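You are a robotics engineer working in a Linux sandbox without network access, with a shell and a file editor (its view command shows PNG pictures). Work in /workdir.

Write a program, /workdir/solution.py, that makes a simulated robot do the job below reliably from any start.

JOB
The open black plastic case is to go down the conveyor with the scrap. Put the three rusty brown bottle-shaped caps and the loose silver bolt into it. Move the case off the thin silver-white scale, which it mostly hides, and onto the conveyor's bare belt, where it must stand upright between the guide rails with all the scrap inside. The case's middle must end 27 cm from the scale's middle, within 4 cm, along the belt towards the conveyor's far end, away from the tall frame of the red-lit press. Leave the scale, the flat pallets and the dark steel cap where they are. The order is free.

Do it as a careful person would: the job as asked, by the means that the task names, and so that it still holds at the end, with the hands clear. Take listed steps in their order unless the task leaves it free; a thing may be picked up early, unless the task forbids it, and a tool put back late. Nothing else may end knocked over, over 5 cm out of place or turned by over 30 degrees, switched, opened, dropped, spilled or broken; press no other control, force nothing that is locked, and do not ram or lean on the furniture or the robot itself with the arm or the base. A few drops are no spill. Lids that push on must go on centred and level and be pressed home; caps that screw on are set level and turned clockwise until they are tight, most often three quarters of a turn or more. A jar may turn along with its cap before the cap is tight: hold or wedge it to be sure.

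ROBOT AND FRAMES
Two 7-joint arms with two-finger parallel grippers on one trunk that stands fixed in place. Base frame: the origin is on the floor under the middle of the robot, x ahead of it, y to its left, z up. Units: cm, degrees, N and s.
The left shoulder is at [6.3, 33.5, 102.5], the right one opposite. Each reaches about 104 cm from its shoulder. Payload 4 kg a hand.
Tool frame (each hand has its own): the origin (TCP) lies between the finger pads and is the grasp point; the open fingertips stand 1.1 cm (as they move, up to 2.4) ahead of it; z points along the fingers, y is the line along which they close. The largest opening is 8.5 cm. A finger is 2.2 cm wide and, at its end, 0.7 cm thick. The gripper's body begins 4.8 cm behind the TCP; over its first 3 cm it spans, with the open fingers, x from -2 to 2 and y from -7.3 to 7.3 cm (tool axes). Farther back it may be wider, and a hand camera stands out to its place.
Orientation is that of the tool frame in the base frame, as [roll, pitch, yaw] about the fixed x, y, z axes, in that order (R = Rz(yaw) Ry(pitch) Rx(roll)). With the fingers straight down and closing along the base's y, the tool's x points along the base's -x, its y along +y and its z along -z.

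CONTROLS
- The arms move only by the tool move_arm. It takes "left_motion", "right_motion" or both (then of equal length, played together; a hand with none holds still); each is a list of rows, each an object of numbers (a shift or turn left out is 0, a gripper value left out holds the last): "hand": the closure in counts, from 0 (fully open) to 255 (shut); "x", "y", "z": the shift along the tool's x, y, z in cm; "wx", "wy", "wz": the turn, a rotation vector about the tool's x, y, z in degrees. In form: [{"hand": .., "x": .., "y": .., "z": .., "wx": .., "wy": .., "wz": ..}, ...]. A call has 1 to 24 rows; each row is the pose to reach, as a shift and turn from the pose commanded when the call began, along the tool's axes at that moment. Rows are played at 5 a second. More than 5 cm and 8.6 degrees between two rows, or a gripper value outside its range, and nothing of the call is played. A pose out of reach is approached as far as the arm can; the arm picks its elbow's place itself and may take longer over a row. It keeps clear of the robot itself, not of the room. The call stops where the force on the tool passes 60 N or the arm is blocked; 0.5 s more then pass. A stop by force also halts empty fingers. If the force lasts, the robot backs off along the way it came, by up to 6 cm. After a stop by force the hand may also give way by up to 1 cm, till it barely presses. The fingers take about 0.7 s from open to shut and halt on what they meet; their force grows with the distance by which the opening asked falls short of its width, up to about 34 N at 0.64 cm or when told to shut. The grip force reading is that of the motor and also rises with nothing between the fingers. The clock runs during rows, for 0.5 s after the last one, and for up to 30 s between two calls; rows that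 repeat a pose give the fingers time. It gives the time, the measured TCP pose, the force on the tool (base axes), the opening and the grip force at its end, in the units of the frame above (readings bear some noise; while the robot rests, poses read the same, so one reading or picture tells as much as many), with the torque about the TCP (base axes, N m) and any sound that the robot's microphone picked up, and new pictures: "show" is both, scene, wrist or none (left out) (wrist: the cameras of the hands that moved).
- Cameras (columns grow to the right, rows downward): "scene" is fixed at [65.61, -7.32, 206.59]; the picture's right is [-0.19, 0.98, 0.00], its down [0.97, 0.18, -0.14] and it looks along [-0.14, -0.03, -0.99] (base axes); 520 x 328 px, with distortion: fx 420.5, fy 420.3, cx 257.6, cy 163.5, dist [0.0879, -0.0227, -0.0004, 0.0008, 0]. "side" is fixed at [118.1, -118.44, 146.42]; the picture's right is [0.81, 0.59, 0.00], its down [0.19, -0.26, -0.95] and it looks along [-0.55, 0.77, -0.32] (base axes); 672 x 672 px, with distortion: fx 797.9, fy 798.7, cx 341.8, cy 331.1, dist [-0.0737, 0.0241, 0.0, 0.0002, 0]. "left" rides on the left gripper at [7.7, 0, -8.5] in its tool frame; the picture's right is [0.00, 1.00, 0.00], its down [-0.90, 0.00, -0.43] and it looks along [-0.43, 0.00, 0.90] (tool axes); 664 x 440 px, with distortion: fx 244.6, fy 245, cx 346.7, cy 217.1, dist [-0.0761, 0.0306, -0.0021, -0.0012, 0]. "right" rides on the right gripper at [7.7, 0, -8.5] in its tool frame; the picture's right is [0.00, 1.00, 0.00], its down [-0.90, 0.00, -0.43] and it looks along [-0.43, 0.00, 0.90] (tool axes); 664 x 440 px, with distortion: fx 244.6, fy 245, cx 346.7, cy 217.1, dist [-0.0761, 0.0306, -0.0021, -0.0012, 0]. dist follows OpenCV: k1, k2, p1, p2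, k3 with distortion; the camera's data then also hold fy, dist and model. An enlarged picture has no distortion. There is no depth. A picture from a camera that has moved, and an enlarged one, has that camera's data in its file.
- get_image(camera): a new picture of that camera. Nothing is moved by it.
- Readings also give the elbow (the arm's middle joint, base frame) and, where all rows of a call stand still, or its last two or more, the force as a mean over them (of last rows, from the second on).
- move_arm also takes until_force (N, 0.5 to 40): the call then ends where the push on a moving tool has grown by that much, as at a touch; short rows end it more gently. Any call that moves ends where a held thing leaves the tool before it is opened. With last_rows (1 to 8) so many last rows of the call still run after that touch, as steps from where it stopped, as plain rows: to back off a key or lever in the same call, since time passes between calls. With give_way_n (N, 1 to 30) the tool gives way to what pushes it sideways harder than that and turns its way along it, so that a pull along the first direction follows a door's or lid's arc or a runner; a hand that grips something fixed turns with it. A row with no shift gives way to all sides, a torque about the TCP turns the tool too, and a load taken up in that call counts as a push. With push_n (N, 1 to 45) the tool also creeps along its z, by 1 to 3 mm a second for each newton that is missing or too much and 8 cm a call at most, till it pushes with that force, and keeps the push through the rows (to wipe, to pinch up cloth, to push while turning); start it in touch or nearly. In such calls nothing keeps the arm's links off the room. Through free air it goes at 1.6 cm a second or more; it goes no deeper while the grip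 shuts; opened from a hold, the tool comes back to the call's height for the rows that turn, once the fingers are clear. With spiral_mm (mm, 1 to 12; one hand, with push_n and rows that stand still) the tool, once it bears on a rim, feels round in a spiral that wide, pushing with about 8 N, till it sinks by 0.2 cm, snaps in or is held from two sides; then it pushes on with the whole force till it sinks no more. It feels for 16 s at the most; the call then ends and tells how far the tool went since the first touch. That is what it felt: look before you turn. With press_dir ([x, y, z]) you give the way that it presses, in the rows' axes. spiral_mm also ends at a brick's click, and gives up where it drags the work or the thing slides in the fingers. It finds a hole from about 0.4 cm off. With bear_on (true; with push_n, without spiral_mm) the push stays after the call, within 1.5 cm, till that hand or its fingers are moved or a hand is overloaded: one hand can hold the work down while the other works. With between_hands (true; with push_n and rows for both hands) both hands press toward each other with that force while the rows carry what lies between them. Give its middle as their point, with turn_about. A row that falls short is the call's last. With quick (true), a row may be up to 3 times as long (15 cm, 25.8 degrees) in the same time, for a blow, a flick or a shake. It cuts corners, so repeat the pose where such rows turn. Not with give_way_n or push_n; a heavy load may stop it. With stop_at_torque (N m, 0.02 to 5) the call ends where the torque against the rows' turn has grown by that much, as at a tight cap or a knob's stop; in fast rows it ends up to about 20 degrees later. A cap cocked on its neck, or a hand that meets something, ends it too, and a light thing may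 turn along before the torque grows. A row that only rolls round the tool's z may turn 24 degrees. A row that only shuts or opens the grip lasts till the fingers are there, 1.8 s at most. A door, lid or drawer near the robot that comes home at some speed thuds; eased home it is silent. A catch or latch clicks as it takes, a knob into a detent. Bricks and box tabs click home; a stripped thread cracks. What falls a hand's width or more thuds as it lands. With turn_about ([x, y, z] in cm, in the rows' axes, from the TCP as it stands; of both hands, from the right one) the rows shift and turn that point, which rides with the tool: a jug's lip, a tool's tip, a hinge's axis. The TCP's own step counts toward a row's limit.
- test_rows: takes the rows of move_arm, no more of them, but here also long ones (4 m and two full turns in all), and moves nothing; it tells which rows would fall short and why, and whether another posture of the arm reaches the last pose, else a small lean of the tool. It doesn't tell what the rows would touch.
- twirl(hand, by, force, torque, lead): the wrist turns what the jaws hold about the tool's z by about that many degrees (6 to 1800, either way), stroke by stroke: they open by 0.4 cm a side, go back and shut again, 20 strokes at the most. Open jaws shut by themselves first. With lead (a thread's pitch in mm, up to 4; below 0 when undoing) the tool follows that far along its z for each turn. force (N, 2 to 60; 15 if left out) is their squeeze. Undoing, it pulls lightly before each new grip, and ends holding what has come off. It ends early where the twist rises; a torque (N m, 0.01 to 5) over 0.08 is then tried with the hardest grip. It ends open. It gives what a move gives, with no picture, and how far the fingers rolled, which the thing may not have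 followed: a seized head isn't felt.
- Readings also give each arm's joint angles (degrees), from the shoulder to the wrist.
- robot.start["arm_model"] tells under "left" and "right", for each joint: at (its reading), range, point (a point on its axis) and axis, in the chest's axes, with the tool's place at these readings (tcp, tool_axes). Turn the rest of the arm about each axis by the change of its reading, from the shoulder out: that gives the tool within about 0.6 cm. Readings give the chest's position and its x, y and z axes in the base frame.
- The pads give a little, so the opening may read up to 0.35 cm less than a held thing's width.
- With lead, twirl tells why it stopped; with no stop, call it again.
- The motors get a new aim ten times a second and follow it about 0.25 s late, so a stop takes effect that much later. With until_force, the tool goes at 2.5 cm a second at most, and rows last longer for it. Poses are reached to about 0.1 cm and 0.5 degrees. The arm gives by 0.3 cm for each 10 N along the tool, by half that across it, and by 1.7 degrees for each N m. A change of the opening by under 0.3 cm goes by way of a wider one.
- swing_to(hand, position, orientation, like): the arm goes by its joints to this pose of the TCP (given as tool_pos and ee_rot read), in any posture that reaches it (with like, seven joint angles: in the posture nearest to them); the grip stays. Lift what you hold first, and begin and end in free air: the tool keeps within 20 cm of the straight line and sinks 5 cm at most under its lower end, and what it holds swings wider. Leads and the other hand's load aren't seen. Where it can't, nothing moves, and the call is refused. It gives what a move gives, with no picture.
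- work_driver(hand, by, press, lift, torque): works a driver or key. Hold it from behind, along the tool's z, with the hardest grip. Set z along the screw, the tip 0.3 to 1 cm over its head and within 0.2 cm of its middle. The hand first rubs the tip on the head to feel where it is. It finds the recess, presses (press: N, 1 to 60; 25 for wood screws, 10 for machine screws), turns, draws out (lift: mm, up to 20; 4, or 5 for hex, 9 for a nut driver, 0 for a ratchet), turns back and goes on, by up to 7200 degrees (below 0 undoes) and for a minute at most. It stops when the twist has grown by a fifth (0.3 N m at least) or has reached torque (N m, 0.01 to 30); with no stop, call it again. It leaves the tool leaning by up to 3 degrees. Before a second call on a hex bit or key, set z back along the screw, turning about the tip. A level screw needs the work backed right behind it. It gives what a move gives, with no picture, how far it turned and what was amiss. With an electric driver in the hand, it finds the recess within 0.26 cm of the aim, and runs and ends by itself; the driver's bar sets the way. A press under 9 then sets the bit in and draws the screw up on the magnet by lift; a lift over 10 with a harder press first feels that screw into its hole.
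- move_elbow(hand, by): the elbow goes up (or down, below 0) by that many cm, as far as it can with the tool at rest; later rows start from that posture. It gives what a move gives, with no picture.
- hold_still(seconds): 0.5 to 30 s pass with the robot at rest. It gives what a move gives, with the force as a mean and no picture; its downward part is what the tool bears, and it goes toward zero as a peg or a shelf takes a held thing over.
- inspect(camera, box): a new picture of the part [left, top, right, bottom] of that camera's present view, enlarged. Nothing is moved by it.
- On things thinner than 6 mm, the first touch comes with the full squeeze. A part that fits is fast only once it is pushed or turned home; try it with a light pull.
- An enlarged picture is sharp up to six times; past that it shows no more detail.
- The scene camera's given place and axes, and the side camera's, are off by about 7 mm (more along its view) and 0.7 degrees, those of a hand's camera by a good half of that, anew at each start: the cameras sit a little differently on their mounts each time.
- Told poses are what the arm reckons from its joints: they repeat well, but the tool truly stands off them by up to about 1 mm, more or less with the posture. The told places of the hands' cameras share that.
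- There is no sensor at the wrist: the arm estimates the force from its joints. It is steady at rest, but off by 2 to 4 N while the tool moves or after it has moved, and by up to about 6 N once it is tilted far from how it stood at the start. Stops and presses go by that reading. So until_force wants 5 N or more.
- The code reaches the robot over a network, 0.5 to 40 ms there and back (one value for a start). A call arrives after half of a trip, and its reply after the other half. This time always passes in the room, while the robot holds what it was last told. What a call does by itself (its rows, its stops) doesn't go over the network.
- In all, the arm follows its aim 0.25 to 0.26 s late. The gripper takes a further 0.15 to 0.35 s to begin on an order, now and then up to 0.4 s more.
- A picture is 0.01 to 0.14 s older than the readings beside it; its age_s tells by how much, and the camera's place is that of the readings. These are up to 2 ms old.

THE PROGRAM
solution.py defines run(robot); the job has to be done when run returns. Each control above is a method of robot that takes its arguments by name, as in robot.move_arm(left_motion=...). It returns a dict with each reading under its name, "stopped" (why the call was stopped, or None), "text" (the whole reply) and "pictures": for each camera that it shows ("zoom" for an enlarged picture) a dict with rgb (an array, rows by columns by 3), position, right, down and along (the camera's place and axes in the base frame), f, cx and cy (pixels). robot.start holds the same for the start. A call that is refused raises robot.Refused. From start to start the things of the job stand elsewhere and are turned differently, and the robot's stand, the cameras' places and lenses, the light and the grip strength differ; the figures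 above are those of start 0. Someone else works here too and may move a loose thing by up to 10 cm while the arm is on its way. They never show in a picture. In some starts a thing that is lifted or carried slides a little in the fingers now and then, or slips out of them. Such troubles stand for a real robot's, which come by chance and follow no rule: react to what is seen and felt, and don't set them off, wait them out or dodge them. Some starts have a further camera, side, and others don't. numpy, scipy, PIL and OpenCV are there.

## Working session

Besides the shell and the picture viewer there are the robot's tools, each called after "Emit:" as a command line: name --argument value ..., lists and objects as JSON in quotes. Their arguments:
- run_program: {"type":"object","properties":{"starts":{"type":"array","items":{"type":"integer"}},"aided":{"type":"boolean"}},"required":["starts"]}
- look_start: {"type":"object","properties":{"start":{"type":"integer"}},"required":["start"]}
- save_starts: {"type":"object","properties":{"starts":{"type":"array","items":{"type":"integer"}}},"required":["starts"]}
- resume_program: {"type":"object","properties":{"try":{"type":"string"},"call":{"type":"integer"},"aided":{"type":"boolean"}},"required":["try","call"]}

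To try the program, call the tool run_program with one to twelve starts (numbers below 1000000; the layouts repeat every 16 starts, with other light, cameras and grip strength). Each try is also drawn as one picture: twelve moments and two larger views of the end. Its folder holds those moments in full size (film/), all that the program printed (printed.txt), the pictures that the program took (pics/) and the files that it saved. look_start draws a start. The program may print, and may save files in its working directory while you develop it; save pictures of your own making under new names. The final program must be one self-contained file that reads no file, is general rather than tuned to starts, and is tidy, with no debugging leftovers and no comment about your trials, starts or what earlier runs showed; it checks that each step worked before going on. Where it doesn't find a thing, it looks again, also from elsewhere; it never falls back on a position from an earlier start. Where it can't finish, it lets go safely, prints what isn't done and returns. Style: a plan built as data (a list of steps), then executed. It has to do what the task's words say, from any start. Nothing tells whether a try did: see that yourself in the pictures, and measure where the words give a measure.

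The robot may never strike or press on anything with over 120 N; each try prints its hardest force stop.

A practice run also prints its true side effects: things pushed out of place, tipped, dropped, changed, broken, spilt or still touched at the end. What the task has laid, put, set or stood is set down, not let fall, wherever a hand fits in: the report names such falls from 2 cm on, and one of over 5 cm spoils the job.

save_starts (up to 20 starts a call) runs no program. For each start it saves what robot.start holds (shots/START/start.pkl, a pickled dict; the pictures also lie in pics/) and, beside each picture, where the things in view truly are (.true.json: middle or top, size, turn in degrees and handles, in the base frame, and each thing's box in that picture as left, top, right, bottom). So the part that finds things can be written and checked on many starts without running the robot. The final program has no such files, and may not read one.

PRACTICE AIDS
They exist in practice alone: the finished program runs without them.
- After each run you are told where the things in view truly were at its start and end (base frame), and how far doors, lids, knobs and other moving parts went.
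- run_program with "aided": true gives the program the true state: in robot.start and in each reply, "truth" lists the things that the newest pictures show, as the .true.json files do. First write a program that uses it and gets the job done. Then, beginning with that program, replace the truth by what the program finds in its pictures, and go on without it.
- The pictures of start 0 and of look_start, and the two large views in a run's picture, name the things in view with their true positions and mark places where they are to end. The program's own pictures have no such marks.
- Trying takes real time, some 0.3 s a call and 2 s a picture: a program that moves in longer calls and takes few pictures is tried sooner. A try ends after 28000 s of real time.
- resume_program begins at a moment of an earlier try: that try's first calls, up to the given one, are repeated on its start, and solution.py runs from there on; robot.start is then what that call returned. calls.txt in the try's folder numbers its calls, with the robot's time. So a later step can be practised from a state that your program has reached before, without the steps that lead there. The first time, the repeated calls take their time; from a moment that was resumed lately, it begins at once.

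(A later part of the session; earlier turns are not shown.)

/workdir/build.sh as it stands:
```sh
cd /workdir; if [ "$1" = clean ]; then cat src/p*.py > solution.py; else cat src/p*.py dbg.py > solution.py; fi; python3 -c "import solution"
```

```bash
cd /workdir && cat src/p6_arm.py src/p7_plan.py
```

```text
# ---------------------------------------------------------------- the arms
# A pose is (x, y, z, spin, pitch, roll). With no pitch and roll the fingers point down and the camera
# stands out towards the heading spin; pitch leans the fingers towards the camera's side.

def tool_axes(poses):
    return Rotation.from_euler("ZYX", np.asarray(poses)[..., 3:] * [1, -1, 1], degrees=True).as_matrix() @ FINGERS_DOWN


def as_pose(at, axes):
    return np.concatenate([at, Rotation.from_matrix(axes @ FINGERS_DOWN).as_euler("ZYX", degrees=True) * [1, -1, 1]], -1)


def raised(poses, by):
    return poses + np.array([0, 0, by, 0, 0, 0])


def at_least(pose, z):
    return raised(pose, max(0, z - pose[2]))


def carried(poses, points):
    """Points of the tool frame in the base frame, for one pose or many."""
    return points @ np.swapaxes(tool_axes(poses), -1, -2) + poses[..., None, :3]


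class Arm:
    def __init__(self, robot, side):
        self.robot, self.side, self.reading = robot, side, robot.start
        self.outward = 1 if side == "left" else -1
        joints = np.array(robot.start["arm_model"][side]["point"]) + robot.start["chest position"]
        self.shoulder = np.array([*joints[0, :2], joints[1, 2]])
        self.rest = np.array([*(self.shoulder + [49, 16 * self.outward, 13]), 18 * self.outward, 20, 0])
        self.camera_error = np.zeros(6)

    @property
    def pose(self):
        axes = Rotation.from_euler("xyz", self.reading[self.side + "_ee_rot"], degrees=True).as_matrix()
        return as_pose(np.array(self.reading[self.side + "_tool_pos"], float), axes)

    @property
    def opening(self):
        return float(np.clip(self.reading[self.side + "_grip_width"], 0, OPEN))

    def strain(self, poses):
        """Roughly in cm, how far poses lie outside what the arm reaches with its elbow up and ahead."""
        axes = tool_axes(poses)
        wrist = poses[..., :3] - HAND_LENGTH * axes[..., 2] - self.shoulder
        reach, level = length(wrist), length(wrist[..., :2])
        rise = np.arctan2(wrist[..., 2], level) + np.arccos(np.clip(
            (UPPER_ARM ** 2 + reach ** 2 - FOREARM ** 2) / (2 * UPPER_ARM * reach), -1, 1))
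        elbow = UPPER_ARM * (wrist * [1, 1, 0] * (np.cos(rise) / level)[..., None] + UP * np.sin(rise)[..., None])
        forearm = (wrist - elbow) / length(wrist - elbow)[..., None]
        hinge = np.cross(forearm, axes[..., 2])
        bend = np.degrees(np.arccos(np.clip((forearm * axes[..., 2]).sum(-1), -1, 1)))
        twist = np.degrees(np.arctan2((hinge * axes[..., 0]).sum(-1), -(hinge * axes[..., 1]).sum(-1)))
        around = wrap(poses[..., 3] - heading(poses[..., :3] - self.shoulder))
        return np.max([reach - (UPPER_ARM + FOREARM - 1.7), FOREARM + 4 - length(wrist - UPPER_ARM * UP),
                       (bend - 112) / 4, (20 - bend) / 4, (np.maximum(abs(twist), abs(around)) - 145) / 6], 0)

    def eased(self, poses):
        """The poses, leaned to or from the shoulder just as far as it takes to reach them."""
        poses, leans = poses.copy(), np.array(sorted(np.arange(-35, 55, 0.5), key=abs))
        for index in np.flatnonzero(self.strain(poses) > 0):
            pose = poses[index]
            hinge = np.cross(pose[:3] - self.shoulder, UP)
            turns = Rotation.from_rotvec(leans[:, None] * hinge / length(hinge), degrees=True).as_matrix()
            options = as_pose(np.tile(pose[:3], (len(leans), 1)), turns @ tool_axes(pose))
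            poses[index] = options[np.maximum(self.strain(options), 0).argmin()]
        return poses

    def route(self, corners, step):
        """Poses along the corners, a row apart; the wrist always turns the way that its joint allows."""
        corners = np.array(corners, float)
        bearing = heading(corners[:, :3] - self.shoulder)
        corners[:, 3] = bearing + wrap(corners[:, 3] - bearing)
        legs = [np.linspace(a, b, 2 + int(8 * max(length(b[:3] - a[:3]) / step, length(b[3:] - a[3:]) / 7)))
                for a, b in zip(corners, corners[1:])]
        poses = [corners[0]]
        for leg in legs:
            leg = np.r_[[poses[-1]], self.eased(leg[1:])]
            leg[:, 3] = np.unwrap(leg[:, 3], period=360)
            moves = np.diff(leg, axis=0)
            effort = np.r_[0, np.cumsum(np.maximum(length(moves[:, :3]) / step, length(moves[:, 3:]) / 6) + 1e-6)]
            marks = np.linspace(0, effort[-1], int(effort[-1]) + 2)[1:]
            poses += list(np.stack([np.interp(marks, effort, column) for column in leg.T], 1))
        return np.array(poses[1:])

    def play(self, rows, **options):
        try:
            self.reading = self.robot.move_arm(**{self.side + "_motion": rows}, **options)
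        except self.robot.Refused as refusal:
            raise Setback(f"a move was refused: {refusal}")
        return self.reading["stopped"]

    def follow(self, corners, step, **options):
        """Moves through the corners and gives the reason if the arm was stopped."""
        poses = self.route([self.pose, *corners], step)
        for chunk in np.array_split(poses, -(-len(poses) // 22)):
            axes = tool_axes(self.pose)
            turns = Rotation.from_matrix(axes.T @ tool_axes(chunk)).as_rotvec(degrees=True)
            rows = np.c_[(chunk[:, :3] - self.pose[:3]) @ axes, turns]
            stopped = self.play([dict(zip(("x", "y", "z", "wx", "wy", "wz"), row)) for row in rows.tolist()], **options)
            if stopped:
                return stopped
            if length(carried(self.pose, 10 * BALL) - carried(chunk[-1], 10 * BALL)).max() > 1.5:
                raise Setback(f"the {self.side} arm fell short of its aim")
        return None

    def move(self, *corners, step=4.0):
        stopped = self.follow(corners, step)
        if stopped:
            raise Setback(stopped)

    def feel(self, pose, force=7.0, step=0.5):
        """Moves slowly until it arrives or meets something twice in one place, and gives the way that was left."""
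        left = np.inf
        for _ in range(6):
            if not self.follow([pose], step, until_force=force):
                return 0.0
            before, left = left, length(self.pose[:3] - pose[:3])
            if left < 0.2 or before - left < 0.3:
                break
        return left

    def grip(self, opening):
        """Sets the opening, or shuts the fingers with 0, and gives the opening that they came to."""
        row = {"hand": int(round(255 * (1 - opening / OPEN)))}
        for _ in range(3):
            before = self.opening
            if abs(before - opening) < 0.2:
                break
            self.play([row, row])
            if abs(self.opening - before) < 0.1 or self.reading[self.side + "_grip_force"] > 20:
                break
        return self.opening

    def unfold(self):
        """Swings to the resting pose, into the posture that all other moves count on."""
        like = [-18, 15, 0, 65, 0, 80, 0]
        angles = Rotation.from_matrix(tool_axes(self.rest)).as_euler("xyz", degrees=True)
        try:
            self.reading = self.robot.swing_to(hand=self.side, position=self.rest[:3].tolist(),
                                               orientation=angles.tolist(), like=like)
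        except self.robot.Refused:
            self.move(self.rest)

    def picture(self):
        return self.robot.get_image(camera=self.side)["pictures"][self.side]

    def view(self, held=None):
        """A new picture, with the hand masked out, and with it any balls (centres, radii) that it holds."""
        view = View(self.picture()).corrected(self.camera_error)
        for centres, radii in [hand_balls(self.opening)] + ([held] if held else []):
            ahead = centres[:, 2] > -7.5
            for centre, radius in zip(carried(self.pose, centres[ahead]), radii[ahead]):
                view.paint(view.clear, centre + (radius + 0.3) * BALL, 0)
        return view


# ---------------------------------------------------------------- choosing grips and planning

@dataclass
class Grip:
    """A way to take hold of a part or of the case."""
    arm: Arm
    pose: np.ndarray
    opening: float
    cost: float


@dataclass
class Step:
    """One step of the plan: "stow" a part, "shift" a part to a spot, or "move case" to a spot."""
    action: str
    part: Part = None
    spot: Place = None


def crowding(gaps, wanted=1.5):
    """The cost of passing things this closely."""
    return np.where(gaps < 0.25, np.inf, 5 * np.maximum(wanted - gaps, 0) ** 2)


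def hand_cost(world, poses, opening, level):
    """The cost of lowering the hand straight down to each pose, over a surface at the given level."""
    centres, radii = hand_balls(opening)
    balls, gaps = carried(poses, centres), np.full(len(poses), np.inf)
    for up in (0, 1.2, 2.5, 4, 6, 8, 10):
        free = gaps > 0.25
        if free.any():
            gaps[free] = np.minimum(gaps[free], (world.distance(balls[free] + up * UP, level) - radii).min(1))
    return crowding(gaps)


def reach_cost(arm, poses):
    strain = arm.strain(poses)
    return np.where(strain > 0, np.inf, 0.15 * np.maximum(strain + 3, 0))


def part_width(part):
    return 2 * (BOLT_RADIUS if part.kind == "bolt" else CAP_RADIUS)


def part_grips(world, arm, part):
    """The arm's cheapest grip on the part for each way of holding it, the cheapest first."""
    if part.standing:
        spin, pitch, roll, height, opening = grid(world.belt.yaw + np.arange(0, 360, 15), (-24, -12, 0, 10, 18, 26, 34, 42),
                                                  [0], (3.9, 4.7), (6.6, 5.2)).T
        costs = abs(pitch - 6) / 20 + (height - 3.9) + 0.4 * (6.6 - opening)
        aims, ahead = part.at + height[:, None] * UP, 0.6
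    else:
        bolt = part.kind == "bolt"
        flip, askew, pitch, roll, along, opening = grid(
            (0, 180), span(24, 12), span(40, 10), span(18 if bolt else 27, 9), span(1.2, 1.2) if bolt else [-1.1],
            (3.6, 2.6) if bolt else (6.2, 5.2)).T
        spin = part.place.yaw + flip + askew
        costs = abs(pitch) / 20 + abs(roll) / 7 + abs(askew) / 12 + abs(along) * bolt + 0.5 * (opening.max() - opening)
        costs[opening - part_width(part) < 1.4 + abs(askew) / 25] = np.inf
        aims = part.middle + along[:, None] * part.place.axes[:, 0]
        ahead = fingertip(part_width(part)) - (0.65 if bolt else 1.5)
    poses = np.c_[aims, spin, pitch, roll]
    poses[:, :3] -= ahead * tool_axes(poses)[:, :, 2]
    costs += reach_cost(arm, poses) + reach_cost(arm, raised(poses, HOVER))
    for width in np.unique(opening):
        chosen = (opening == width) & np.isfinite(costs)
        if chosen.any():
            tips = np.concatenate([grid((-1.05, 1.05), (-w / 2 - 0.7, w / 2 + 0.7), [fingertip(w)]) for w in (width, part_width(part))])
            poses[chosen, 2] += np.maximum(part.at[2] + 0.15 - carried(poses[chosen], tips)[..., 2].min(1), 0)
            costs[chosen] += hand_cost(world.without(part), poses[chosen], width, part.at[2])
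    grips = {}
    for index in np.argsort(costs)[:np.isfinite(costs).sum()]:
        hold = pitch[index], roll[index], aims[index, 2]
        grips.setdefault(hold, Grip(arm, poses[index], opening[index], costs[index]))
    return list(grips.values())


def as_held(part, grip):
    """The part as it sits once the fingers have shut on it and lined it up."""
    return replace(part, place=part.place.moved(yaw=wrap(grip.pose[3] - part.place.yaw, 180)))


def held_balls(part, grip):
    centres, radii = as_held(part, grip).balls()
    return (centres - grip.pose[:3]) @ tool_axes(grip.pose), radii


def case_spots(world):
    """Places on the case's floor, and a cost that keeps its middle free for the next part."""
    local = grid(span(7, 1), span(8, 1), [WALL])
    return world.case.out(local), 0.25 * np.maximum(6.5 - length(local[:, :2]), 0)


def belt_spots(world, near, reach):
    """Places on the bare belt around a point, and a cost for their distance from it."""
    spots = world.belt.out(grid(span(8, 2), world.belt.into(near)[1] + span(reach, 2), [0]))
    spots = spots[[world.support(spot) == BELT_Z for spot in spots]]
    return spots, 0.1 * length((spots - near)[:, :2])


def best_release(world, part, grip, spots):
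    """The cheapest way to set the gripped part down on one of the spots: its cost, the pose and the part there."""
    (points, costs), world = spots, world.without(part)
    index, spin = grid(range(len(points)), world.case.yaw + np.arange(0, 360, 15)).T
    if not len(index):
        return np.inf, None, None
    points, costs = points[index.astype(int)], costs[index.astype(int)]
    offsets = Rotation.from_rotvec((spin - grip.pose[3])[:, None] * UP, degrees=True).apply(grip.pose[:3] - part.at)
    poses = np.c_[points + offsets, spin, np.tile(grip.pose[4:], (len(spin), 1))]
    rise = CASE_HEIGHT + 1 if world.in_case(points[0]) else HOVER
    costs = costs + reach_cost(grip.arm, poses) + reach_cost(grip.arm, raised(poses, rise))
    costs += abs(wrap(spin - grip.pose[3])) / 300
    centres, radii = held_balls(part, grip)
    checks = (lambda p: crowding((world.distance(carried(p, centres), points[0, 2]) - radii).min(1), 1.2),
              lambda p: hand_cost(world, p, part_width(part) + LET_GO, points[0, 2]))
    best = np.inf, None, None
    order = np.argsort(costs)[:np.isfinite(costs).sum()]
    for chunk in np.array_split(order, len(order) // 500 + 1):
        for check in checks:
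            chunk = chunk[costs[chunk] < best[0]]
            if len(chunk):
                costs[chunk] += check(poses[chunk])
        if len(chunk) and costs[chunk].min() < best[0]:
            pick = chunk[costs[chunk].argmin()]
            place = Place(points[pick], as_held(part, grip).place.yaw + spin[pick] - grip.pose[3])
            best = costs[pick], poses[pick], replace(part, place=place)
    return best


def best_transfer(world, arms, part, spots):
    """The grip with which the part gets to one of the spots most easily, with the whole cost, or None."""
    best = None
    for grip in sorted((grip for arm in arms for grip in part_grips(world, arm, part)), key=lambda grip: grip.cost):
        if best and grip.cost + 0.6 > best.cost:
            break
        cost = grip.cost + best_release(world, part, grip, spots)[0]
        if cost < (best.cost if best else np.inf):
            best = replace(grip, cost=cost)
    return best


def case_goal(world):
    """Where the case is to stand: along the belt from the scale, and clear of the belt's edges."""
    x, y, _ = world.belt.into(world.scale.at)
    room = BELT_HALF - CASE_HALF[0] - 1.1
    return world.belt.moved(np.clip(x, -room, room), y + GOAL_DISTANCE + 0.3)


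def case_arrived(world):
    return length((world.case.at - case_goal(world).at)[:2]) < 1.8 and abs(wrap(world.case.yaw - world.belt.yaw)) < 8


def case_poses(case, spot, pose):
    """The tool's poses that lift the case, gripped at pose, carry it over to the spot and set it down."""
    down = np.r_[spot.out(case.into(pose[:3])), pose[3] + wrap(spot.yaw - case.yaw), pose[4:]]
    lifted = raised(pose, CASE_LIFT)
    return np.array([lifted, at_least(down, lifted[2]), down])


def best_case_grip(world, arms, spot):
    """The cheapest grip on a plain wall's middle by which one arm can carry the case to the spot, or None."""
    grips, rim = [], CASE_HALF - WALL / 2
    for arm in arms:
        for x, y, along in ((-rim[0], 0, 90), (rim[0], 0, 90), (0, rim[1], 0)):
            for flip, pitch in grid((0, 180), span(30, 10)):
                pose = np.r_[world.case.out([x, y, CASE_HEIGHT - 2]), world.case.yaw + along + flip, pitch, 0]
                lifted, over, down = case_poses(world.case, spot, pose)
                cost = abs(pitch) / 20 + reach_cost(arm, np.r_[[pose, down], np.linspace(lifted, over, 7)]).max() + abs(y) / 20
                centres, radii = hand_balls(WALL_OPENING)
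                cost += crowding((world.distance(carried(pose, centres), case=False) - radii).min(), 1.0)
                grips.append(Grip(arm, pose, WALL_OPENING, cost))
    return min((grip for grip in grips if np.isfinite(grip.cost)), key=lambda grip: grip.cost, default=None)


def in_the_way(world, part, spot):
    """Whether the case would come near the part on its way to the spot."""
    centres, radii = part.balls()
    passes_over = (centres[:, 2] + radii).max() < world.case.at[2] + CASE_LIFT - 2
    shares = [1] if passes_over else np.linspace(0.2, 1, 9)
    places = [Place(world.case.at + share * (spot.at - world.case.at), spot.yaw) for share in shares]
    return any((outline_distance(place.into(centres), CASE_HALF) - radii).min() < 1.5 for place in places)


def relay_spot(world, arms, part):
    """A spot on the belt to which one arm can bring the part, and from which one can stow it, or None."""
    middle = world.belt.into(world.case.at)[1]
    for y, x in grid((22, -22, 27, -27, 32), (-4, 2)):
        spots = belt_spots(world, world.belt.out([x, middle + y, 0]), 2)
        grip = best_transfer(world, arms, part, spots)
        if grip:
            there = best_release(world, part, grip, spots)[2]
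            if best_transfer(world.without(part), arms, there, case_spots(world)):
                return there.place
    return None


def make_plan(world, arms):
    """The steps that are left. Each part is stowed before or after the case's move, whichever is easier."""
    goal, arrived = case_goal(world), case_arrived(world)
    moved = world.with_case_at(goal)
    blocking = [part for part in world.loose if not arrived and in_the_way(world, part, goal)]
    moved.loose = [part for part in world.loose if part not in blocking]
    before, after, way_clear = [], [], True
    for part in world.loose:
        now = best_transfer(world, arms, part, case_spots(world))
        later = None if arrived or part in blocking else best_transfer(moved, arms, part, case_spots(moved))
        if now and (not later or now.cost < later.cost + 0.5):
            before.append((now.cost - 2 * (part.kind == "bolt"), [Step("stow", part)]))
        elif later or not (arrived or part in blocking):
            after.append((later.cost - 2 * (part.kind == "bolt") if later else np.inf, [Step("stow", part)]))
        else:
            spot = relay_spot(world, arms, part)
            if spot:
                before.append((np.inf, [Step("shift", part, spot), Step("stow", part)]))
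            way_clear &= bool(spot)
    before, after = ([step for _, steps in sorted(group, key=lambda entry: entry[0]) for step in steps] for group in (before, after))
    return before + [Step("move case", spot=goal)] + after if way_clear and not arrived else before
```

```bash
cd /workdir && cat src/p8_job.py dbg.py
```

```text
# ---------------------------------------------------------------- doing the job

class Job:
    def __init__(self, robot):
        self.robot, self.world = robot, None
        self.arms = [Arm(robot, "left"), Arm(robot, "right")]
        self.busy = None
        self.way_down = None

    @property
    def free_height(self):
        """The TCP's height at which an empty hand passes over everything."""
        return BELT_Z + SCALE_HEIGHT + CASE_HEIGHT + 5

    def use(self, arm):
        """Gives the belt over to this arm, or to none; the one that had it goes to rest."""
        if self.busy and self.busy is not arm:
            self.busy.move(at_least(self.busy.pose, self.free_height), self.busy.rest)
        self.busy = arm

    def travel(self, arm, pose, height, step=4.0):
        """Goes up to the height and over to the place above the pose."""
        self.use(arm)
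        arm.move(at_least(arm.pose, height), at_least(pose, height), step=step)

    # Looking

    def look_at(self, point, arms=None, pitch=13, height=39, held=None):
        """A picture of the belt around a point, from above it and clear of the fingers, or None."""
        spins, pitches, heights = grid(span(90, 15), np.arange(-19, 54, 4), (height, height - 5)).T
        poses = np.c_[np.zeros((len(spins), 3)), self.world.belt.yaw + spins, pitches, 0 * spins]
        if self.world.belt.into([0, 0, 0])[0] > 0:
            poses[:, 3] += 180
        sights = tool_axes(poses) @ CAMERA_AXES @ [0, -0.27, 1]
        poses[:, :3] = [*point[:2], BELT_Z] + sights * (heights / sights[:, 2])[:, None] - tool_axes(poses) @ CAMERA_AT
        costs = abs(pitches - pitch) + 0.4 * abs(spins) + height - heights
        options = [(costs + reach_cost(arm, poses) + 0.1 * length(point - arm.shoulder) + 2 * (arm is not self.busy), arm)
                   for arm in arms or self.arms]
        costs, arm = min(options, key=lambda option: option[0].min())
        if not np.isfinite(costs.min()):
            return None
        self.travel(arm, poses[costs.argmin()], self.free_height)
        return arm.view(held)

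    def look_along(self, y, **how):
        return self.look_at(self.world.belt.out([0, y, 0]), **how)

    def scene(self):
        return View(self.robot.get_image(camera="scene")["pictures"]["scene"])

    def get_ready(self):
        """Finds the belt, its direction, the case and the scale, and calibrates the hand cameras."""
        scenes = [View(self.robot.start["pictures"]["scene"])]
        for arm in self.arms:
            arm.grip(OPEN)
            arm.unfold()
            arm.camera_error = mount_error([self.robot.start["pictures"][arm.side], arm.picture()])
        scenes.append(self.scene())
        for scene in scenes:
            belt, clarity = find_belt(scene)
            case, likeness = spot_case(scene, belt)
            self.world = World(belt, case)
            if clarity > 0.2 and likeness > 0.8 and self.place_case(self.look_at(case.at), 12):
                break
        else:
            self.world = None
            raise Setback("the case wasn't found on the conveyor")
        world = self.world
        middle = world.belt.into(world.case.at)[1]
        views = [view for view in (self.look_along(middle + y) for y in (-24, 24)) if view]
        world.belt = refit_belt(views, world.belt, 4)[0]
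        gaps = [world.belt.into(pallet.at)[1] - middle for pallet in find_pallets(views, world)]
        if min(gaps, key=abs, default=-1) > 0:
            world.belt, world.case = world.belt.moved(yaw=180), world.case.moved(yaw=180)
        beyond = max(views, key=lambda view: world.belt.into(view.origin)[1])
        beyond = beyond.masked(surfaces(beyond, world) == BELT_Z)
        world.scale = locate(SCALE_END, [beyond], world.case.at_height(BELT_Z).moved(y=2), 1.5, 3)[0]

    def place_case(self, view, reach):
        """Updates the case's place from a view of its rim, and tells whether the rim was there."""
        world = self.world
        if view is None:
            return False
        case, clarity = locate(CASE_RIM, [view], world.case, 1.2, 1.2, span(2, 2), step=0.15)
        if clarity < RIM_CLEAR and reach:
            rough = [locate(CASE_RIM, [view], world.case.at_height(z), 6, reach, span(24, 3), step=0.4)
                     for z in (BELT_Z, BELT_Z + SCALE_HEIGHT)]
            case, clarity = max(rough, key=lambda entry: entry[1])
        if clarity > RIM_CLEAR:
            self.world = world.with_case_at(case)
        return clarity > RIM_CLEAR

    def find_case(self, arms=None, held=None):
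        """Looks down on the case, from several places if need be, and gives the view."""
        for y in (0, -12, 12, -26, 26):
            view = self.look_at(self.world.case.out([0, y, 0]), arms, held=held)
            if self.place_case(view, 12 + abs(y)):
                return view
        raise Setback("the case isn't to be seen upright on the belt")

    def survey(self):
        """Looks over the belt and into the case, and from more places as long as scrap is missing."""
        into_case = self.find_case()
        world, views = self.world, [into_case]
        case, scale = (world.belt.into(place.at)[1] for place in (world.case, world.scale))
        stations = [case - 22, case + 22]
        stations += [y for y in (scale - 22, scale + 52) if min(abs(y - other) for other in stations) > 14]
        for stations, pitch in ((sorted(stations), 13), (scale + np.arange(80, -60, -26), 25), (scale + np.arange(-36, 70, 26), 1)):
            views += [view for view in (self.look_along(y, pitch=pitch) for y in stations) if view]
            self.take_stock(into_case, views)
            if not self.missing():
                break

    def take_stock(self, into_case, views):
        world = self.world
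        world.belt = refit_belt(views, world.belt, 0.6)[0]
        if abs(world.scale.into(world.case.at)[1]) > CASE_HALF[1] + SCALE_HALF[1]:
            above = min(views, key=lambda view: length(view.origin - world.scale.at))
            above = above.masked(surfaces(above, replace(world, scale=None)) == BELT_Z)
            scale, clarity = locate(SCALE_TOP, [above], world.scale, 3, 8, span(4, 2))
            world.scale = scale if clarity > 0.5 else world.scale
        world.pallets = find_pallets(views, world)
        world.others = find_caps(views, world, olive)
        bolts = [part for part in world.stowed if part.kind == "bolt"]
        world.stowed = find_stowed_caps(into_case, world)
        world.loose = find_caps(views, world)[:CAP_COUNT]
        bolt = find_bolt([into_case], world, world.case, CASE_HALF) or (bolts[0] if bolts else find_bolt(views, world))
        if bolt:
            (world.stowed if world.in_case(bolt.at) else world.loose).append(bolt)

    def missing(self):
        """The kinds of the parts that are neither in the case nor to be seen outside it."""
        kinds = [part.kind for part in self.world.loose + self.world.stowed]
        return ["cap"] * (CAP_COUNT - kinds.count("cap")) + ["bolt"] * (1 - kinds.count("bolt"))

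    def sight(self, view, part):
        """Updates the part's place from a close view, and tells whether it was there."""
        if part.kind == "bolt":
            seen = find_bolt([view], self.world, part.place, (15, 15))
        else:
            rest = [other for other in self.world.loose if other is not part and other.kind == "cap"]
            caps = [cap for cap in find_caps([view], self.world) if length(cap.at - part.at) < 13
                    and all(length(cap.at - other.at) > 2 for other in rest)]
            seen = min(caps, key=lambda cap: length(cap.at - part.at), default=None)
        if seen:
            part.place, part.standing = seen.place, seen.standing
        return seen is not None

    # Handling the scrap

    def reach_for(self, part, spots):
        """Brings an open hand just over the part, following it if it has been moved, and gives the grip."""
        for _ in range(5):
            grip = best_transfer(self.world, self.arms, part, spots())
            if not grip:
                raise Setback(f"no hand can get at the {part.kind} and take it where it is to go")
            was = replace(part)
            self.travel(grip.arm, grip.pose, self.free_height)
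            grip.arm.grip(OPEN)
            self.sight(grip.arm.view(), part)
            if part.near(was):
                grip.arm.grip(grip.opening)
                if grip.arm.feel(raised(part.followed(was, grip.pose), HOVER)):
                    raise Setback(f"the hand met something on its way down to the {part.kind}")
                if not self.sight(grip.arm.view(), part):
                    raise Setback(f"the {part.kind} isn't where it was seen")
                if part.near(was):
                    return replace(grip, pose=part.followed(was, grip.pose))
        raise Setback(f"the {part.kind} is seen in another place at every look")

    def holds(self, arm, part):
        return -0.45 < arm.opening - part_width(part) < 1.1

    def transfer(self, part, spots):
        """Picks the part up, sets it down on the best of the spots, and gives it as it then stands."""
        grip = self.reach_for(part, spots)
        arm = grip.arm
        if arm.feel(grip.pose, step=0.4) > 0.5:
            raise Setback(f"the fingers met something beside the {part.kind}")
        arm.grip(0)
        if not self.holds(arm, part):
            raise Setback(f"the fingers didn't get hold of the {part.kind}")
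        self.way_down, held = grip.pose, held_balls(part, grip)
        height = self.world.case.at[2] + CASE_HEIGHT + 3 + grip.pose[2] - part.at[2]
        _, pose, there = best_release(self.world, part, grip, spots())
        for _ in range(4):
            if pose is None:
                break
            self.travel(arm, pose, height, step=3.0)
            case = self.world.case
            if self.world.in_case(there.at) and not self.place_case(arm.view(held), 0):
                self.find_case([arm], held)
            if not self.holds(arm, part):
                raise Setback(f"the {part.kind} slipped from the fingers")
            if length(self.world.case.at - case.at) < 0.6:
                if not arm.feel(raised(pose, 1.5)) > 1.5 and arm.feel(raised(pose, -0.4), step=0.25) < 3.4:
                    break
                self.world.stowed = find_stowed_caps(self.find_case([arm], held), self.world) + [
                    other for other in self.world.stowed if other.kind == "bolt"]
                self.world.others.append(there)
            _, pose, there = best_release(self.world, part, grip, spots())
        else:
            pose = None
        if pose is None:
            raise Setback(f"there is no room to set the {part.kind} down")
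        if not self.holds(arm, part):
            raise Setback(f"the {part.kind} slipped from the fingers")
        self.way_down = None
        arm.grip(part_width(part) + LET_GO)
        self.world = self.world.without(part)
        part.place = there.place
        (self.world.stowed if self.world.in_case(part.at) else self.world.loose).append(part)
        arm.move(at_least(arm.pose, self.free_height), step=2.0)
        arm.grip(OPEN)
        return arm

    def stow(self, step):
        arm = self.transfer(step.part, lambda: case_spots(self.world))
        view, caps = self.find_case([arm]), [part for part in self.world.stowed if part.kind == "cap"]
        if len(find_stowed_caps(view, self.world)) < len(caps):
            raise Setback("a cap isn't to be seen in the case")
        if step.part.kind == "bolt" and not find_bolt([view], self.world, self.world.case, CASE_HALF):
            raise Setback("the bolt isn't to be seen in the case")

    def shift(self, step):
        self.transfer(step.part, lambda: belt_spots(self.world, step.spot.at, 2))

    # Handling the case

    def move_case(self, step):
        for _ in range(4):
            case, grip = self.world.case, best_case_grip(self.world, self.arms, step.spot)
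            if not grip:
                raise Setback("no arm can carry the case to its goal")
            arm = grip.arm
            self.travel(arm, raised(grip.pose, 7), self.free_height)
            if not self.place_case(arm.view(), 0):
                self.find_case()
            elif length(self.world.case.at - case.at) < 1:
                break
        else:
            raise Setback("the case is seen in another place at every look")
        pose = case_poses(case, self.world.case, grip.pose)[-1]
        arm.grip(grip.opening)
        if arm.feel(pose) > 0.5 or abs(arm.grip(0) - WALL) > 0.3:
            raise Setback("the fingers didn't get hold of the case's wall")
        lifted, over, down = case_poses(self.world.case, step.spot, pose)
        hold = Place(pose[:3], pose[3])
        offset, turned = hold.into(self.world.case.at), self.world.case.yaw - pose[3]
        try:
            arm.move(lifted, step=1.0)
            arm.move(over, step=2.0)
            if arm.feel(raised(down, -0.3), force=10, step=0.3) > 1.5:
                raise Setback("the case met something before it was down")
        finally:
            at = Place(arm.pose[:3], arm.pose[3]).out(offset)
            on_scale = abs(self.world.scale.into(at)[1]) < SCALE_HALF[1]
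            self.world = self.world.with_case_at(Place([*at[:2], BELT_Z + SCALE_HEIGHT * on_scale], arm.pose[3] + turned))
        arm.grip(grip.opening)
        arm.move(at_least(arm.pose, self.free_height), step=2.0)
        arm.grip(OPEN)

    # The whole

    def let_go(self):
        """Sets down what the busy hand holds, and lifts the open hand clear."""
        arm = self.busy
        if arm is None:
            return
        if arm.opening > 0.15 and arm.reading[arm.side + "_grip_force"] > 8:
            if self.way_down is not None:
                self.travel(arm, self.way_down, self.free_height + 3)
            below = arm.pose if self.way_down is None else self.way_down
            arm.feel(raised(below, BELT_Z + 2 - below[2]), force=10)
        self.way_down = None
        arm.grip(min(OPEN, max(arm.opening + LET_GO, 2.0)))
        arm.follow([at_least(arm.pose, self.free_height)], 2.0)
        arm.grip(OPEN)

    def left_undone(self):
        if self.world is None:
            return ["nothing was moved"]
        notes = [f"a {part.kind} is still outside the case" for part in self.world.loose]
        notes += [f"a {kind} wasn't found" for kind in self.missing()]
        return notes + ([] if case_arrived(self.world) else ["the case isn't at its goal"])


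def run(robot):
    job = Job(robot)
    actions = {"stow": job.stow, "shift": job.shift, "move case": job.move_case}
    for _ in range(ROUNDS):
        try:
            job.let_go()
            if job.world is None:
                job.get_ready()
            job.survey()
            plan = make_plan(job.world, job.arms)
            if not plan:
                break
            for step in plan:
                actions[step.action](step)
        except Setback as setback:
            print(f"Looking again: {setback}")
    try:
        job.let_go()
        job.use(None)
    except Setback as setback:
        print(f"The hand isn't back at rest: {setback}")
    undone = job.left_undone()
    print("Not done: " + "; ".join(undone) if undone else "Done: the case stands at its goal with all the scrap in it.")


# ---- development wrapper (not part of the final program)
import pickle as _pk, time as _tm
np.set_printoptions(precision=2, suppress=True, linewidth=220)
_LOG = []; _TXT = []; _SNAP = []; _TR = {}
def _say(*a): _TXT.append(' '.join(str(x) for x in a))
def _ps(p): return f"{p.kind}{'|' if p.standing else '_'}{p.at.round(1)}{wrap(p.place.yaw):.0f}"
class _Rec:
    def __init__(s, r): s.r = r; s.start = r.start; s.Refused = r.Refused
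    def __getattr__(s, n):
        def f(**k):
            try: o = getattr(s.r, n)(**k)
            except s.Refused as e:
                _LOG.append((n, k, str(e))); _say('  REFUSED', n, e); raise
            _LOG.append((n, k, dict(o)))
            if n in ('move_arm', 'swing_to'):
                h = k.get('hand') or ('left' if 'left_motion' in k else 'right')
                _say(f"    #{len(_LOG)} {n} {h} t={o['t']} rows={len(k.get(h+'_motion',[]))} uf={k.get('until_force')} p={o[h+'_tool_pos']} F={o[h+'_force']} w={o[h+'_grip_width']}/{o[h+'_grip_force']} q={np.round(o[h+'_joint angles']).astype(int).tolist()}", ('STOP ' + o['stopped'][:110]) if o['stopped'] else '', [l for l in o['text'].split('\n') if 'sound' in l or 'heard' in l] or '')
            else: _say(f"    #{len(_LOG)} {n} {k}")
            for t in o.get('truth', []) or []:
                if 'conveyor' in t['name'] or 'button' in t['name']: continue
                key = (t['name'], tuple(t['centre']), t['tilt'])
                if key not in _TR: _TR[key] = 1; _say('      true', t['name'], t['centre'], t['yaw'], t['tilt'])
            return o
        return f
def _trace(owner, name, fmt, snap=False):
    g = owner if isinstance(owner, dict) else None
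    f = g[name] if g else getattr(owner, name)
    def w(*a, **k):
        t = _tm.process_time(); o = f(*a, **k); _say(f'  {name} ({_tm.process_time()-t:.1f}s)', fmt(o, *a)); return o
    if g: g[name] = w
    else: setattr(owner, name, w)
_G = globals()
_trace(_G, 'make_plan', lambda o, *a: [(s.action, s.part and _ps(s.part)) for s in o])
_trace(_G, 'mount_error', lambda o, *a: o)
_trace(_G, 'locate', lambda o, ol, *a: f"{[k for k,v in _G.items() if v is ol][0]} {o[0].at} {o[0].yaw:.1f} score {o[1]:.2f}")
_trace(_G, 'bolt_sightings', lambda o, *a: [(round(s, 2), _ps(p)) for s, p in o[:4]])
_trace(_G, 'find_stowed_caps', lambda o, *a: [_ps(p) for p in o])
_trace(_G, 'best_case_grip', lambda o, *a: o and f"{o.arm.side} {o.pose} {o.cost:.2f}")
_trace(Job, 'take_stock', lambda o, j, *a: f"loose {[_ps(p) for p in j.world.loose]} stowed {[_ps(p) for p in j.world.stowed]} others {[_ps(p) for p in j.world.others]} pallets {[p.at[:2].round(1).tolist() for p in j.world.pallets]}")
_trace(Job, 'sight', lambda o, j, v, p, *a: f"{o} {_ps(p)}")
_trace(Job, 'reach_for', lambda o, *a: f"{o.arm.side} {o.pose} open {o.opening} cost {o.cost:.2f}")
_run = run; _print = print
def print(*a): _say('>>', *a); _print(*[str(x)[:150] for x in a])
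def run(robot):
    try: _run(_Rec(robot))
    finally:
        open('trace.txt', 'w').write('\n'.join(_TXT) + '\n')
        def pack(o):
            if isinstance(o, str): return o
            o = dict(o); o['pictures'] = {c: dict(p, rgb=cv2.imencode('.png', p['rgb'])[1]) for c, p in o['pictures'].items()}; return o
        _pk.dump((pack(robot.start), [(n, k, pack(o)) for n, k, o in _LOG]), open('log.pkl', 'wb'))
```

```bash
cd /workdir && sh build.sh && ls runs
```

```text
002_start8
004_start2
005_start2
006_start3
006_start8
007_start14
007_start15
007_start16
007_start17
007_start20
007_start21
007_start22
007_start23
007_start26
007_start27
007_start29
007_start9
```

Emit:
run_program --starts '[1,2]'

```text
start 1: the program ran to its end; ended at 399 s after 202 calls; force stops 0; side effects: none; picture: runs/008_start1/film.png
truly, at the start (base frame, cm): rusty cap middle [62.9, -36.6, 87.4], turned -61.0 degrees; left reject bin middle [65.5, -20.3, 92.1], turned 0.0 degrees; rusty cap middle [60.6, 45.5, 89.4], turned 156.0 degrees; rusty cap middle [64.1, 26.1, 87.4], turned -177.0 degrees; bolt middle [60.0, 5.8, 84.4], turned -164.0 degrees; side conveyor middle [56.9, -1.3, 45.2], turned 0.0 degrees
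truly, at the end (base frame, cm): rusty cap middle [62.9, -36.6, 87.4], turned -61.0 degrees; left reject bin middle [65.5, -20.3, 92.1], turned 0.0 degrees; rusty cap middle [60.6, 45.5, 89.4], turned 156.0 degrees; rusty cap middle [64.1, 26.1, 87.4], turned -177.0 degrees; bolt middle [60.0, 5.8, 84.4], turned -164.0 degrees; side conveyor middle [56.9, -1.3, 45.2], turned 0.0 degrees; stock steel cap middle [58.5, 60.7, 89.4], turned 0.0 degrees; conveyor pallet middle [66.3, -51.6, 86.2], turned 1.0 degrees; conveyor pallet middle [64.4, 41.6, 86.2], turned 1.0 degrees; conveyor pallet middle [64.0, 60.2, 86.2], turned 1.0 degrees; conveyor pallet middle [66.7, -70.2, 86.2], turned 1.0 degrees; conveyor pallet middle [63.6, 78.8, 86.2], turned 1.0 degrees
truly, parts that move: parts scale tare button slides from 0 (shut) to 2 (open) mm: 1.9 at the start, 1.9 to 1.9 on the way, 1.9 at the end
Looking again: the bolt isn't where it was seen
Looking again: the bolt isn't where it was seen
Looking again: the fingers didn't get hold of the bolt
Looking again: the fingers didn't get hold of the bolt
Looking again: the bolt isn't where it was seen
Looking again: the fingers didn't get hold of the bolt
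Looking again: the bolt isn't where it was seen
Looking again: the bolt isn't where it was seen
Looking again: the fingers didn't get hold of the bolt
Looking again: the fingers didn't get hold of the bolt
Not done: a cap is still outside the case; a cap is still outside the case; a cap is still outside the case; a bolt is still outside the case; the cas

start 2: the program ran to its end; ended at 590 s after 268 calls; force stops 0; side effects: none; picture: runs/008_start2/film.png
truly, at the start (base frame, cm): rusty cap middle [57.9, -39.5, 87.4], turned -14.0 degrees; left reject bin middle [65.5, -21.8, 92.1], turned 0.0 degrees; rusty cap middle [72.8, 38.9, 89.4], turned 6.0 degrees; rusty cap middle [65.0, 14.0, 87.4], turned -171.0 degrees; bolt middle [59.4, 25.2, 84.4], turned 167.0 degrees; side conveyor middle [56.9, -1.3, 45.2], turned 0.0 degrees
truly, at the end (base frame, cm): rusty cap middle [64.4, -28.0, 89.6], turned -135.0 degrees; left reject bin middle [65.5, -21.8, 92.1], turned 0.0 degrees; rusty cap middle [72.8, 38.9, 89.4], turned 6.0 degrees; rusty cap middle [69.5, -15.9, 89.6], turned -157.0 degrees; bolt middle [59.4, 25.2, 84.4], turned 167.0 degrees; side conveyor middle [56.9, -1.3, 45.2], turned 0.0 degrees; stock steel cap middle [58.5, 59.1, 89.4], turned 0.0 degrees; conveyor pallet middle [66.3, -53.1, 86.2], turned 1.0 degrees; conveyor pallet middle [64.4, 40.0, 86.2], turned 1.0 degrees; conveyor pallet middle [64.0, 58.6, 86.2], turned 1.0 degrees; conveyor pallet middle [66.7, -71.8, 86.2], turned 1.0 degrees; conveyor pallet middle [63.6, 77.3, 86.2], turned 1.0 degrees; parts scale middle [65.5, -18.9, 84.4], turned 180.0 degrees
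truly, parts that move: parts scale tare button slides from 0 (shut) to 2 (open) mm: 1.9 at the start, 1.9 to 2 on the way, 2 at the end
Looking again: the fingers didn't get hold of the bolt
Looking again: the fingers didn't get hold of the bolt
Looking again: the fingers didn't get hold of the bolt
Looking again: the fingers didn't get hold of the bolt
Looking again: the fingers didn't get hold of the bolt
Looking again: the fingers didn't get hold of the bolt
Looking again: the fingers didn't get hold of the bolt
Looking again: the fingers didn't get hold of the bolt
Looking again: the fingers didn't get hold of the bolt
Looking again: the fingers didn't get hold of the bolt
Not done: a cap is still outside the case; a bolt is still outside the case; the case isn't at its goal
```

```bash
cd /workdir && head -75 runs/008_start1/trace.txt | cut -c1-330
```

```text
    #1 swing_to left t=8.1 rows=0 uf=None p=[55.01, 49.06, 115.54] F=[-0.9, 0.3, 1.3] w=8.51/0.1 q=[-21, 13, -4, 75, 1, 72, 0]  
    #2 get_image {'camera': 'left'}
  mount_error (0.5s) [ 0.09 -0.19 -0.35 -0.25  0.05  0.08]
    #3 swing_to right t=16.0 rows=0 uf=None p=[54.96, -48.96, 115.47] F=[1.3, -0.2, 0.8] w=8.51/0.1 q=[-22, 13, -5, 75, 2, 72, -1]  
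    #4 get_image {'camera': 'right'}
  mount_error (0.4s) [ 0.21 -0.15 -0.12 -0.25  0.09 -0.01]
    #5 get_image {'camera': 'scene'}
  locate (0.0s) BELT_EDGES [64.57  1.13 83.5 ] 1.2 score 0.51
    #6 move_arm right t=20.2 rows=9 uf=None p=[55.6, -19.07, 112.57] F=[-0.3, -1.9, 1.1] w=8.51/0.1 q=[7, 20, -16, 70, 10, 79, -21]  
    #7 get_image {'camera': 'right'}
  locate (0.0s) CASE_RIM [ 63.76 -19.42  85.3 ] 0.2 score 0.61
    #8 move_arm right t=22.4 rows=8 uf=None p=[58.12, -43.56, 112.56] F=[0.0, -1.1, 1.0] w=8.51/0.0 q=[-21, 22, -12, 67, 2, 79, 12]  
    #9 get_image {'camera': 'right'}
    #10 move_arm right t=25.7 rows=14 uf=None p=[57.34, 4.39, 112.31] F=[-0.2, -0.7, -1.2] w=8.51/0.1 q=[36, 42, -15, 33, 19, 96, -41]  
    #11 get_image {'camera': 'right'}
  locate (0.0s) BELT_EDGES [65.43  1.15 83.5 ] 1.2 score 0.66
  locate (0.0s) PALLET_TOP [ 66.82 -70.17  83.5 ] 0.9 score 0.98
  locate (0.0s) PALLET_TOP [ 66.46 -51.62  83.5 ] 1.0 score 0.74
  locate (0.0s) PALLET_TOP [64.74 40.11 83.5 ] 1.1 score 0.64
  locate (0.0s) PALLET_TOP [63.59  0.31 83.5 ] -0.2 score 0.42
  locate (0.0s) PALLET_TOP [66.51 27.17 83.5 ] 1.6 score 0.45
  locate (0.0s) SCALE_END [ 65.25 -18.42  83.5 ] 180.2 score 0.00
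    #12 move_arm right t=28.7 rows=7 uf=None p=[56.42, -19.5, 112.57] F=[-0.7, -0.3, 1.0] w=8.51/0.0 q=[7, 20, -15, 69, 10, 79, -21]  
    #13 get_image {'camera': 'right'}
  locate (0.0s) CASE_RIM [ 64.72 -19.42  85.3 ] 180.5 score 0.64
    #14 move_arm right t=31.4 rows=7 uf=None p=[57.98, 2.43, 112.64] F=[-0.1, -1.2, 0.1] w=8.51/0.0 q=[33, 40, -16, 35, 19, 95, -39]  
    #15 get_image {'camera': 'right'}
    #16 move_arm right t=34.3 rows=12 uf=None p=[58.87, -41.53, 112.58] F=[0.0, -0.3, 0.7] w=8.51/0.0 q=[-20, 22, -15, 66, 4, 79, 8]  
    #17 get_image {'camera': 'right'}
    #18 move_arm right t=36.6 rows=9 uf=None p=[57.48, -70.62, 112.19] F=[-0.6, -0.3, -0.7] w=8.51/0.1 q=[-46, 39, -12, 40, -4, 88, 39]  
    #19 get_image {'camera': 'right'}
  locate (0.1s) BELT_EDGES [65.43  1.3  83.5 ] 181.2 score 0.82
  locate (0.0s) PALLET_TOP [ 66.94 -70.33  83.5 ] 181.1 score 0.98
  locate (0.0s) PALLET_TOP [ 66.61 -51.73  83.5 ] 181.2 score 0.85
  locate (0.0s) PALLET_TOP [  67.62 -106.16   83.5 ] 180.8 score 0.69
  locate (0.0s) PALLET_TOP [ 67.29 -88.51  83.5 ] 180.8 score 0.62
  locate (0.0s) PALLET_TOP [63.64  0.27 83.5 ] 179.5 score 0.41
  locate (0.0s) PALLET_TOP [ 65.5  -39.36  83.5 ] 180.4 score 0.58
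  locate (0.0s) PALLET_TOP [66.37 26.99 83.5 ] 181.6 score 0.46
  find_stowed_caps (0.0s) []
  bolt_sightings (0.0s) [(0.21, 'bolt_[ 55.6 -12.1  85.7]-84')]
  bolt_sightings (0.1s) [(0.5, 'bolt_[60.8  4.2 85.5]-167'), (0.38, 'bolt_[ 69.7 -31.6  83.5]-155'), (0.25, 'bolt_[ 55.5 -13.   85.7]-99'), (0.25, 'bolt_[60.2  5.1 85.5]-175')]
  take_stock (0.8s) loose ['cap|[ 63.2 -36.9  85.5]-157', 'cap|[64.3 24.6 85.5]112', 'cap|[60.7 48.2 83.5]20', 'bolt_[60.8  4.2 85.5]-167'] stowed [] others [] pallets [[66.9, -70.3], [66.6, -51.7], [67.6, -106.2], [67.3, -88.5], [63.6, 0.3], [65.5, -39.4], [66.4, 27.0]]
  make_plan (3.9s) [('stow', 'bolt_[60.8  4.2 85.5]-167'), ('stow', 'cap|[ 63.2 -36.9  85.5]-157'), ('stow', 'cap|[64.3 24.6 85.5]112'), ('stow', 'cap|[60.7 48.2 83.5]20'), ('move case', None)]
    #20 move_arm right t=46.0 rows=20 uf=None p=[59.41, 3.83, 103.59] F=[-1.6, -1.7, -0.4] w=8.51/0.0 q=[31, 44, -16, 45, 16, 84, -29]  
    #21 get_image {'camera': 'right'}
  bolt_sightings (0.0s) [(0.2, 'bolt_[59.1  5.2 85.5]5')]
  sight (0.0s) False bolt_[60.8  4.2 85.5]-167
    #22 move_arm right t=47.7 rows=2 uf=None p=[59.4, 3.84, 103.58] F=[-1.0, -1.1, 0.5] w=3.68/0.1 q=[30, 44, -16, 45, 16, 83, -29]  
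    #23 move_arm right t=51.9 rows=18 uf=7.0 p=[59.34, 3.74, 94.71] F=[-1.3, -0.5, 1.8] w=3.68/0.0 q=[29, 45, -17, 60, 18, 68, -32]  
    #24 get_image {'camera': 'right'}
  bolt_sightings (0.0s) [(0.28, 'bolt_[59.7  5.1 85.5]5'), (0.17, 'bolt_[75.   1.1 83.5]-95')]
  sight (0.0s) False bolt_[60.8  4.2 85.5]-167
>> Looking again: the bolt isn't where it was seen
    #25 move_arm right t=53.0 rows=2 uf=None p=[59.33, 3.74, 94.71] F=[-1.5, -0.6, 1.9] w=4.88/0.1 q=[29, 45, -17, 60, 18, 68, -32]  
    #26 move_arm right t=54.5 rows=5 uf=None p=[59.28, 3.78, 103.82] F=[-0.6, -2.1, 1.2] w=4.88/0.1 q=[30, 43, -17, 46, 16, 83, -29]  
    #27 move_arm right t=56.0 rows=2 uf=None p=[59.29, 3.78, 103.83] F=[-0.3, -2.3, 1.3] w=8.51/0.1 q=[30, 43, -17, 46, 16, 83, -29]  
    #28 move_arm right t=58.1 rows=8 uf=None p=[57.35, -19.52, 112.58] F=[-1.4, -0.8, -1.0] w=8.51/0.1 q=[6, 22, -17, 67, 11, 80, -21]  
    #29 get_image {'camera': 'right'}
  locate (0.0s) CASE_RIM [ 65.75 -19.45  85.3 ] 179.8 score 0.76
    #30 move_arm right t=60.8 rows=7 uf=None p=[58.02, 2.28, 112.56] F=[-0.6, -0.8, -0.4] w=8.51/0.2 q=[33, 40, -14, 36, 18, 95, -39]  
    #31 get_image {'camera': 'right'}
    #32 move_arm right t=64.5 rows=12 uf=None p=[58.91, -41.42, 112.32] F=[1.0, -1.8, 0.0] w=8.51/0.0 q=[-19, 22, -14, 67, 3, 79, 8]  
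    #33 get_image {'camera': 'right'}
    #34 move_arm right t=66.8 rows=9 uf=None p=[57.32, -70.63, 112.16] F=[-1.1, -1.2, 0.7] w=8.51/0.0 q=[-46, 39, -10, 40, -5, 88, 39]  
    #35 get_image {'camera': 'right'}
  locate (0.1s) BELT_EDGES [65.45  0.8  83.5 ] 181.1 score 0.73
  locate (0.0s) PALLET_TOP [ 66.99 -70.23  83.5 ] 181.1 score 0.98
  locate (0.0s) PALLET_TOP [ 66.63 -51.59  83.5 ] 181.1 score 0.84
  locate (0.0s) PALLET_TOP [  67.67 -106.06   83.5 ] 180.9 score 0.69
  locate (0.0s) PALLET_TOP [ 67.33 -88.43  83.5 ] 180.9 score 0.63
  locate (0.0s) PALLET_TOP [63.64  0.23 83.5 ] 180.1 score 0.40
  locate (0.0s) PALLET_TOP [66.84 26.99 83.5 ] 181.4 score 0.33
  locate (0.0s) PALLET_TOP [ 65.93 -38.47  83.5 ] 180.8 score 0.61
  find_stowed_caps (0.0s) []
```

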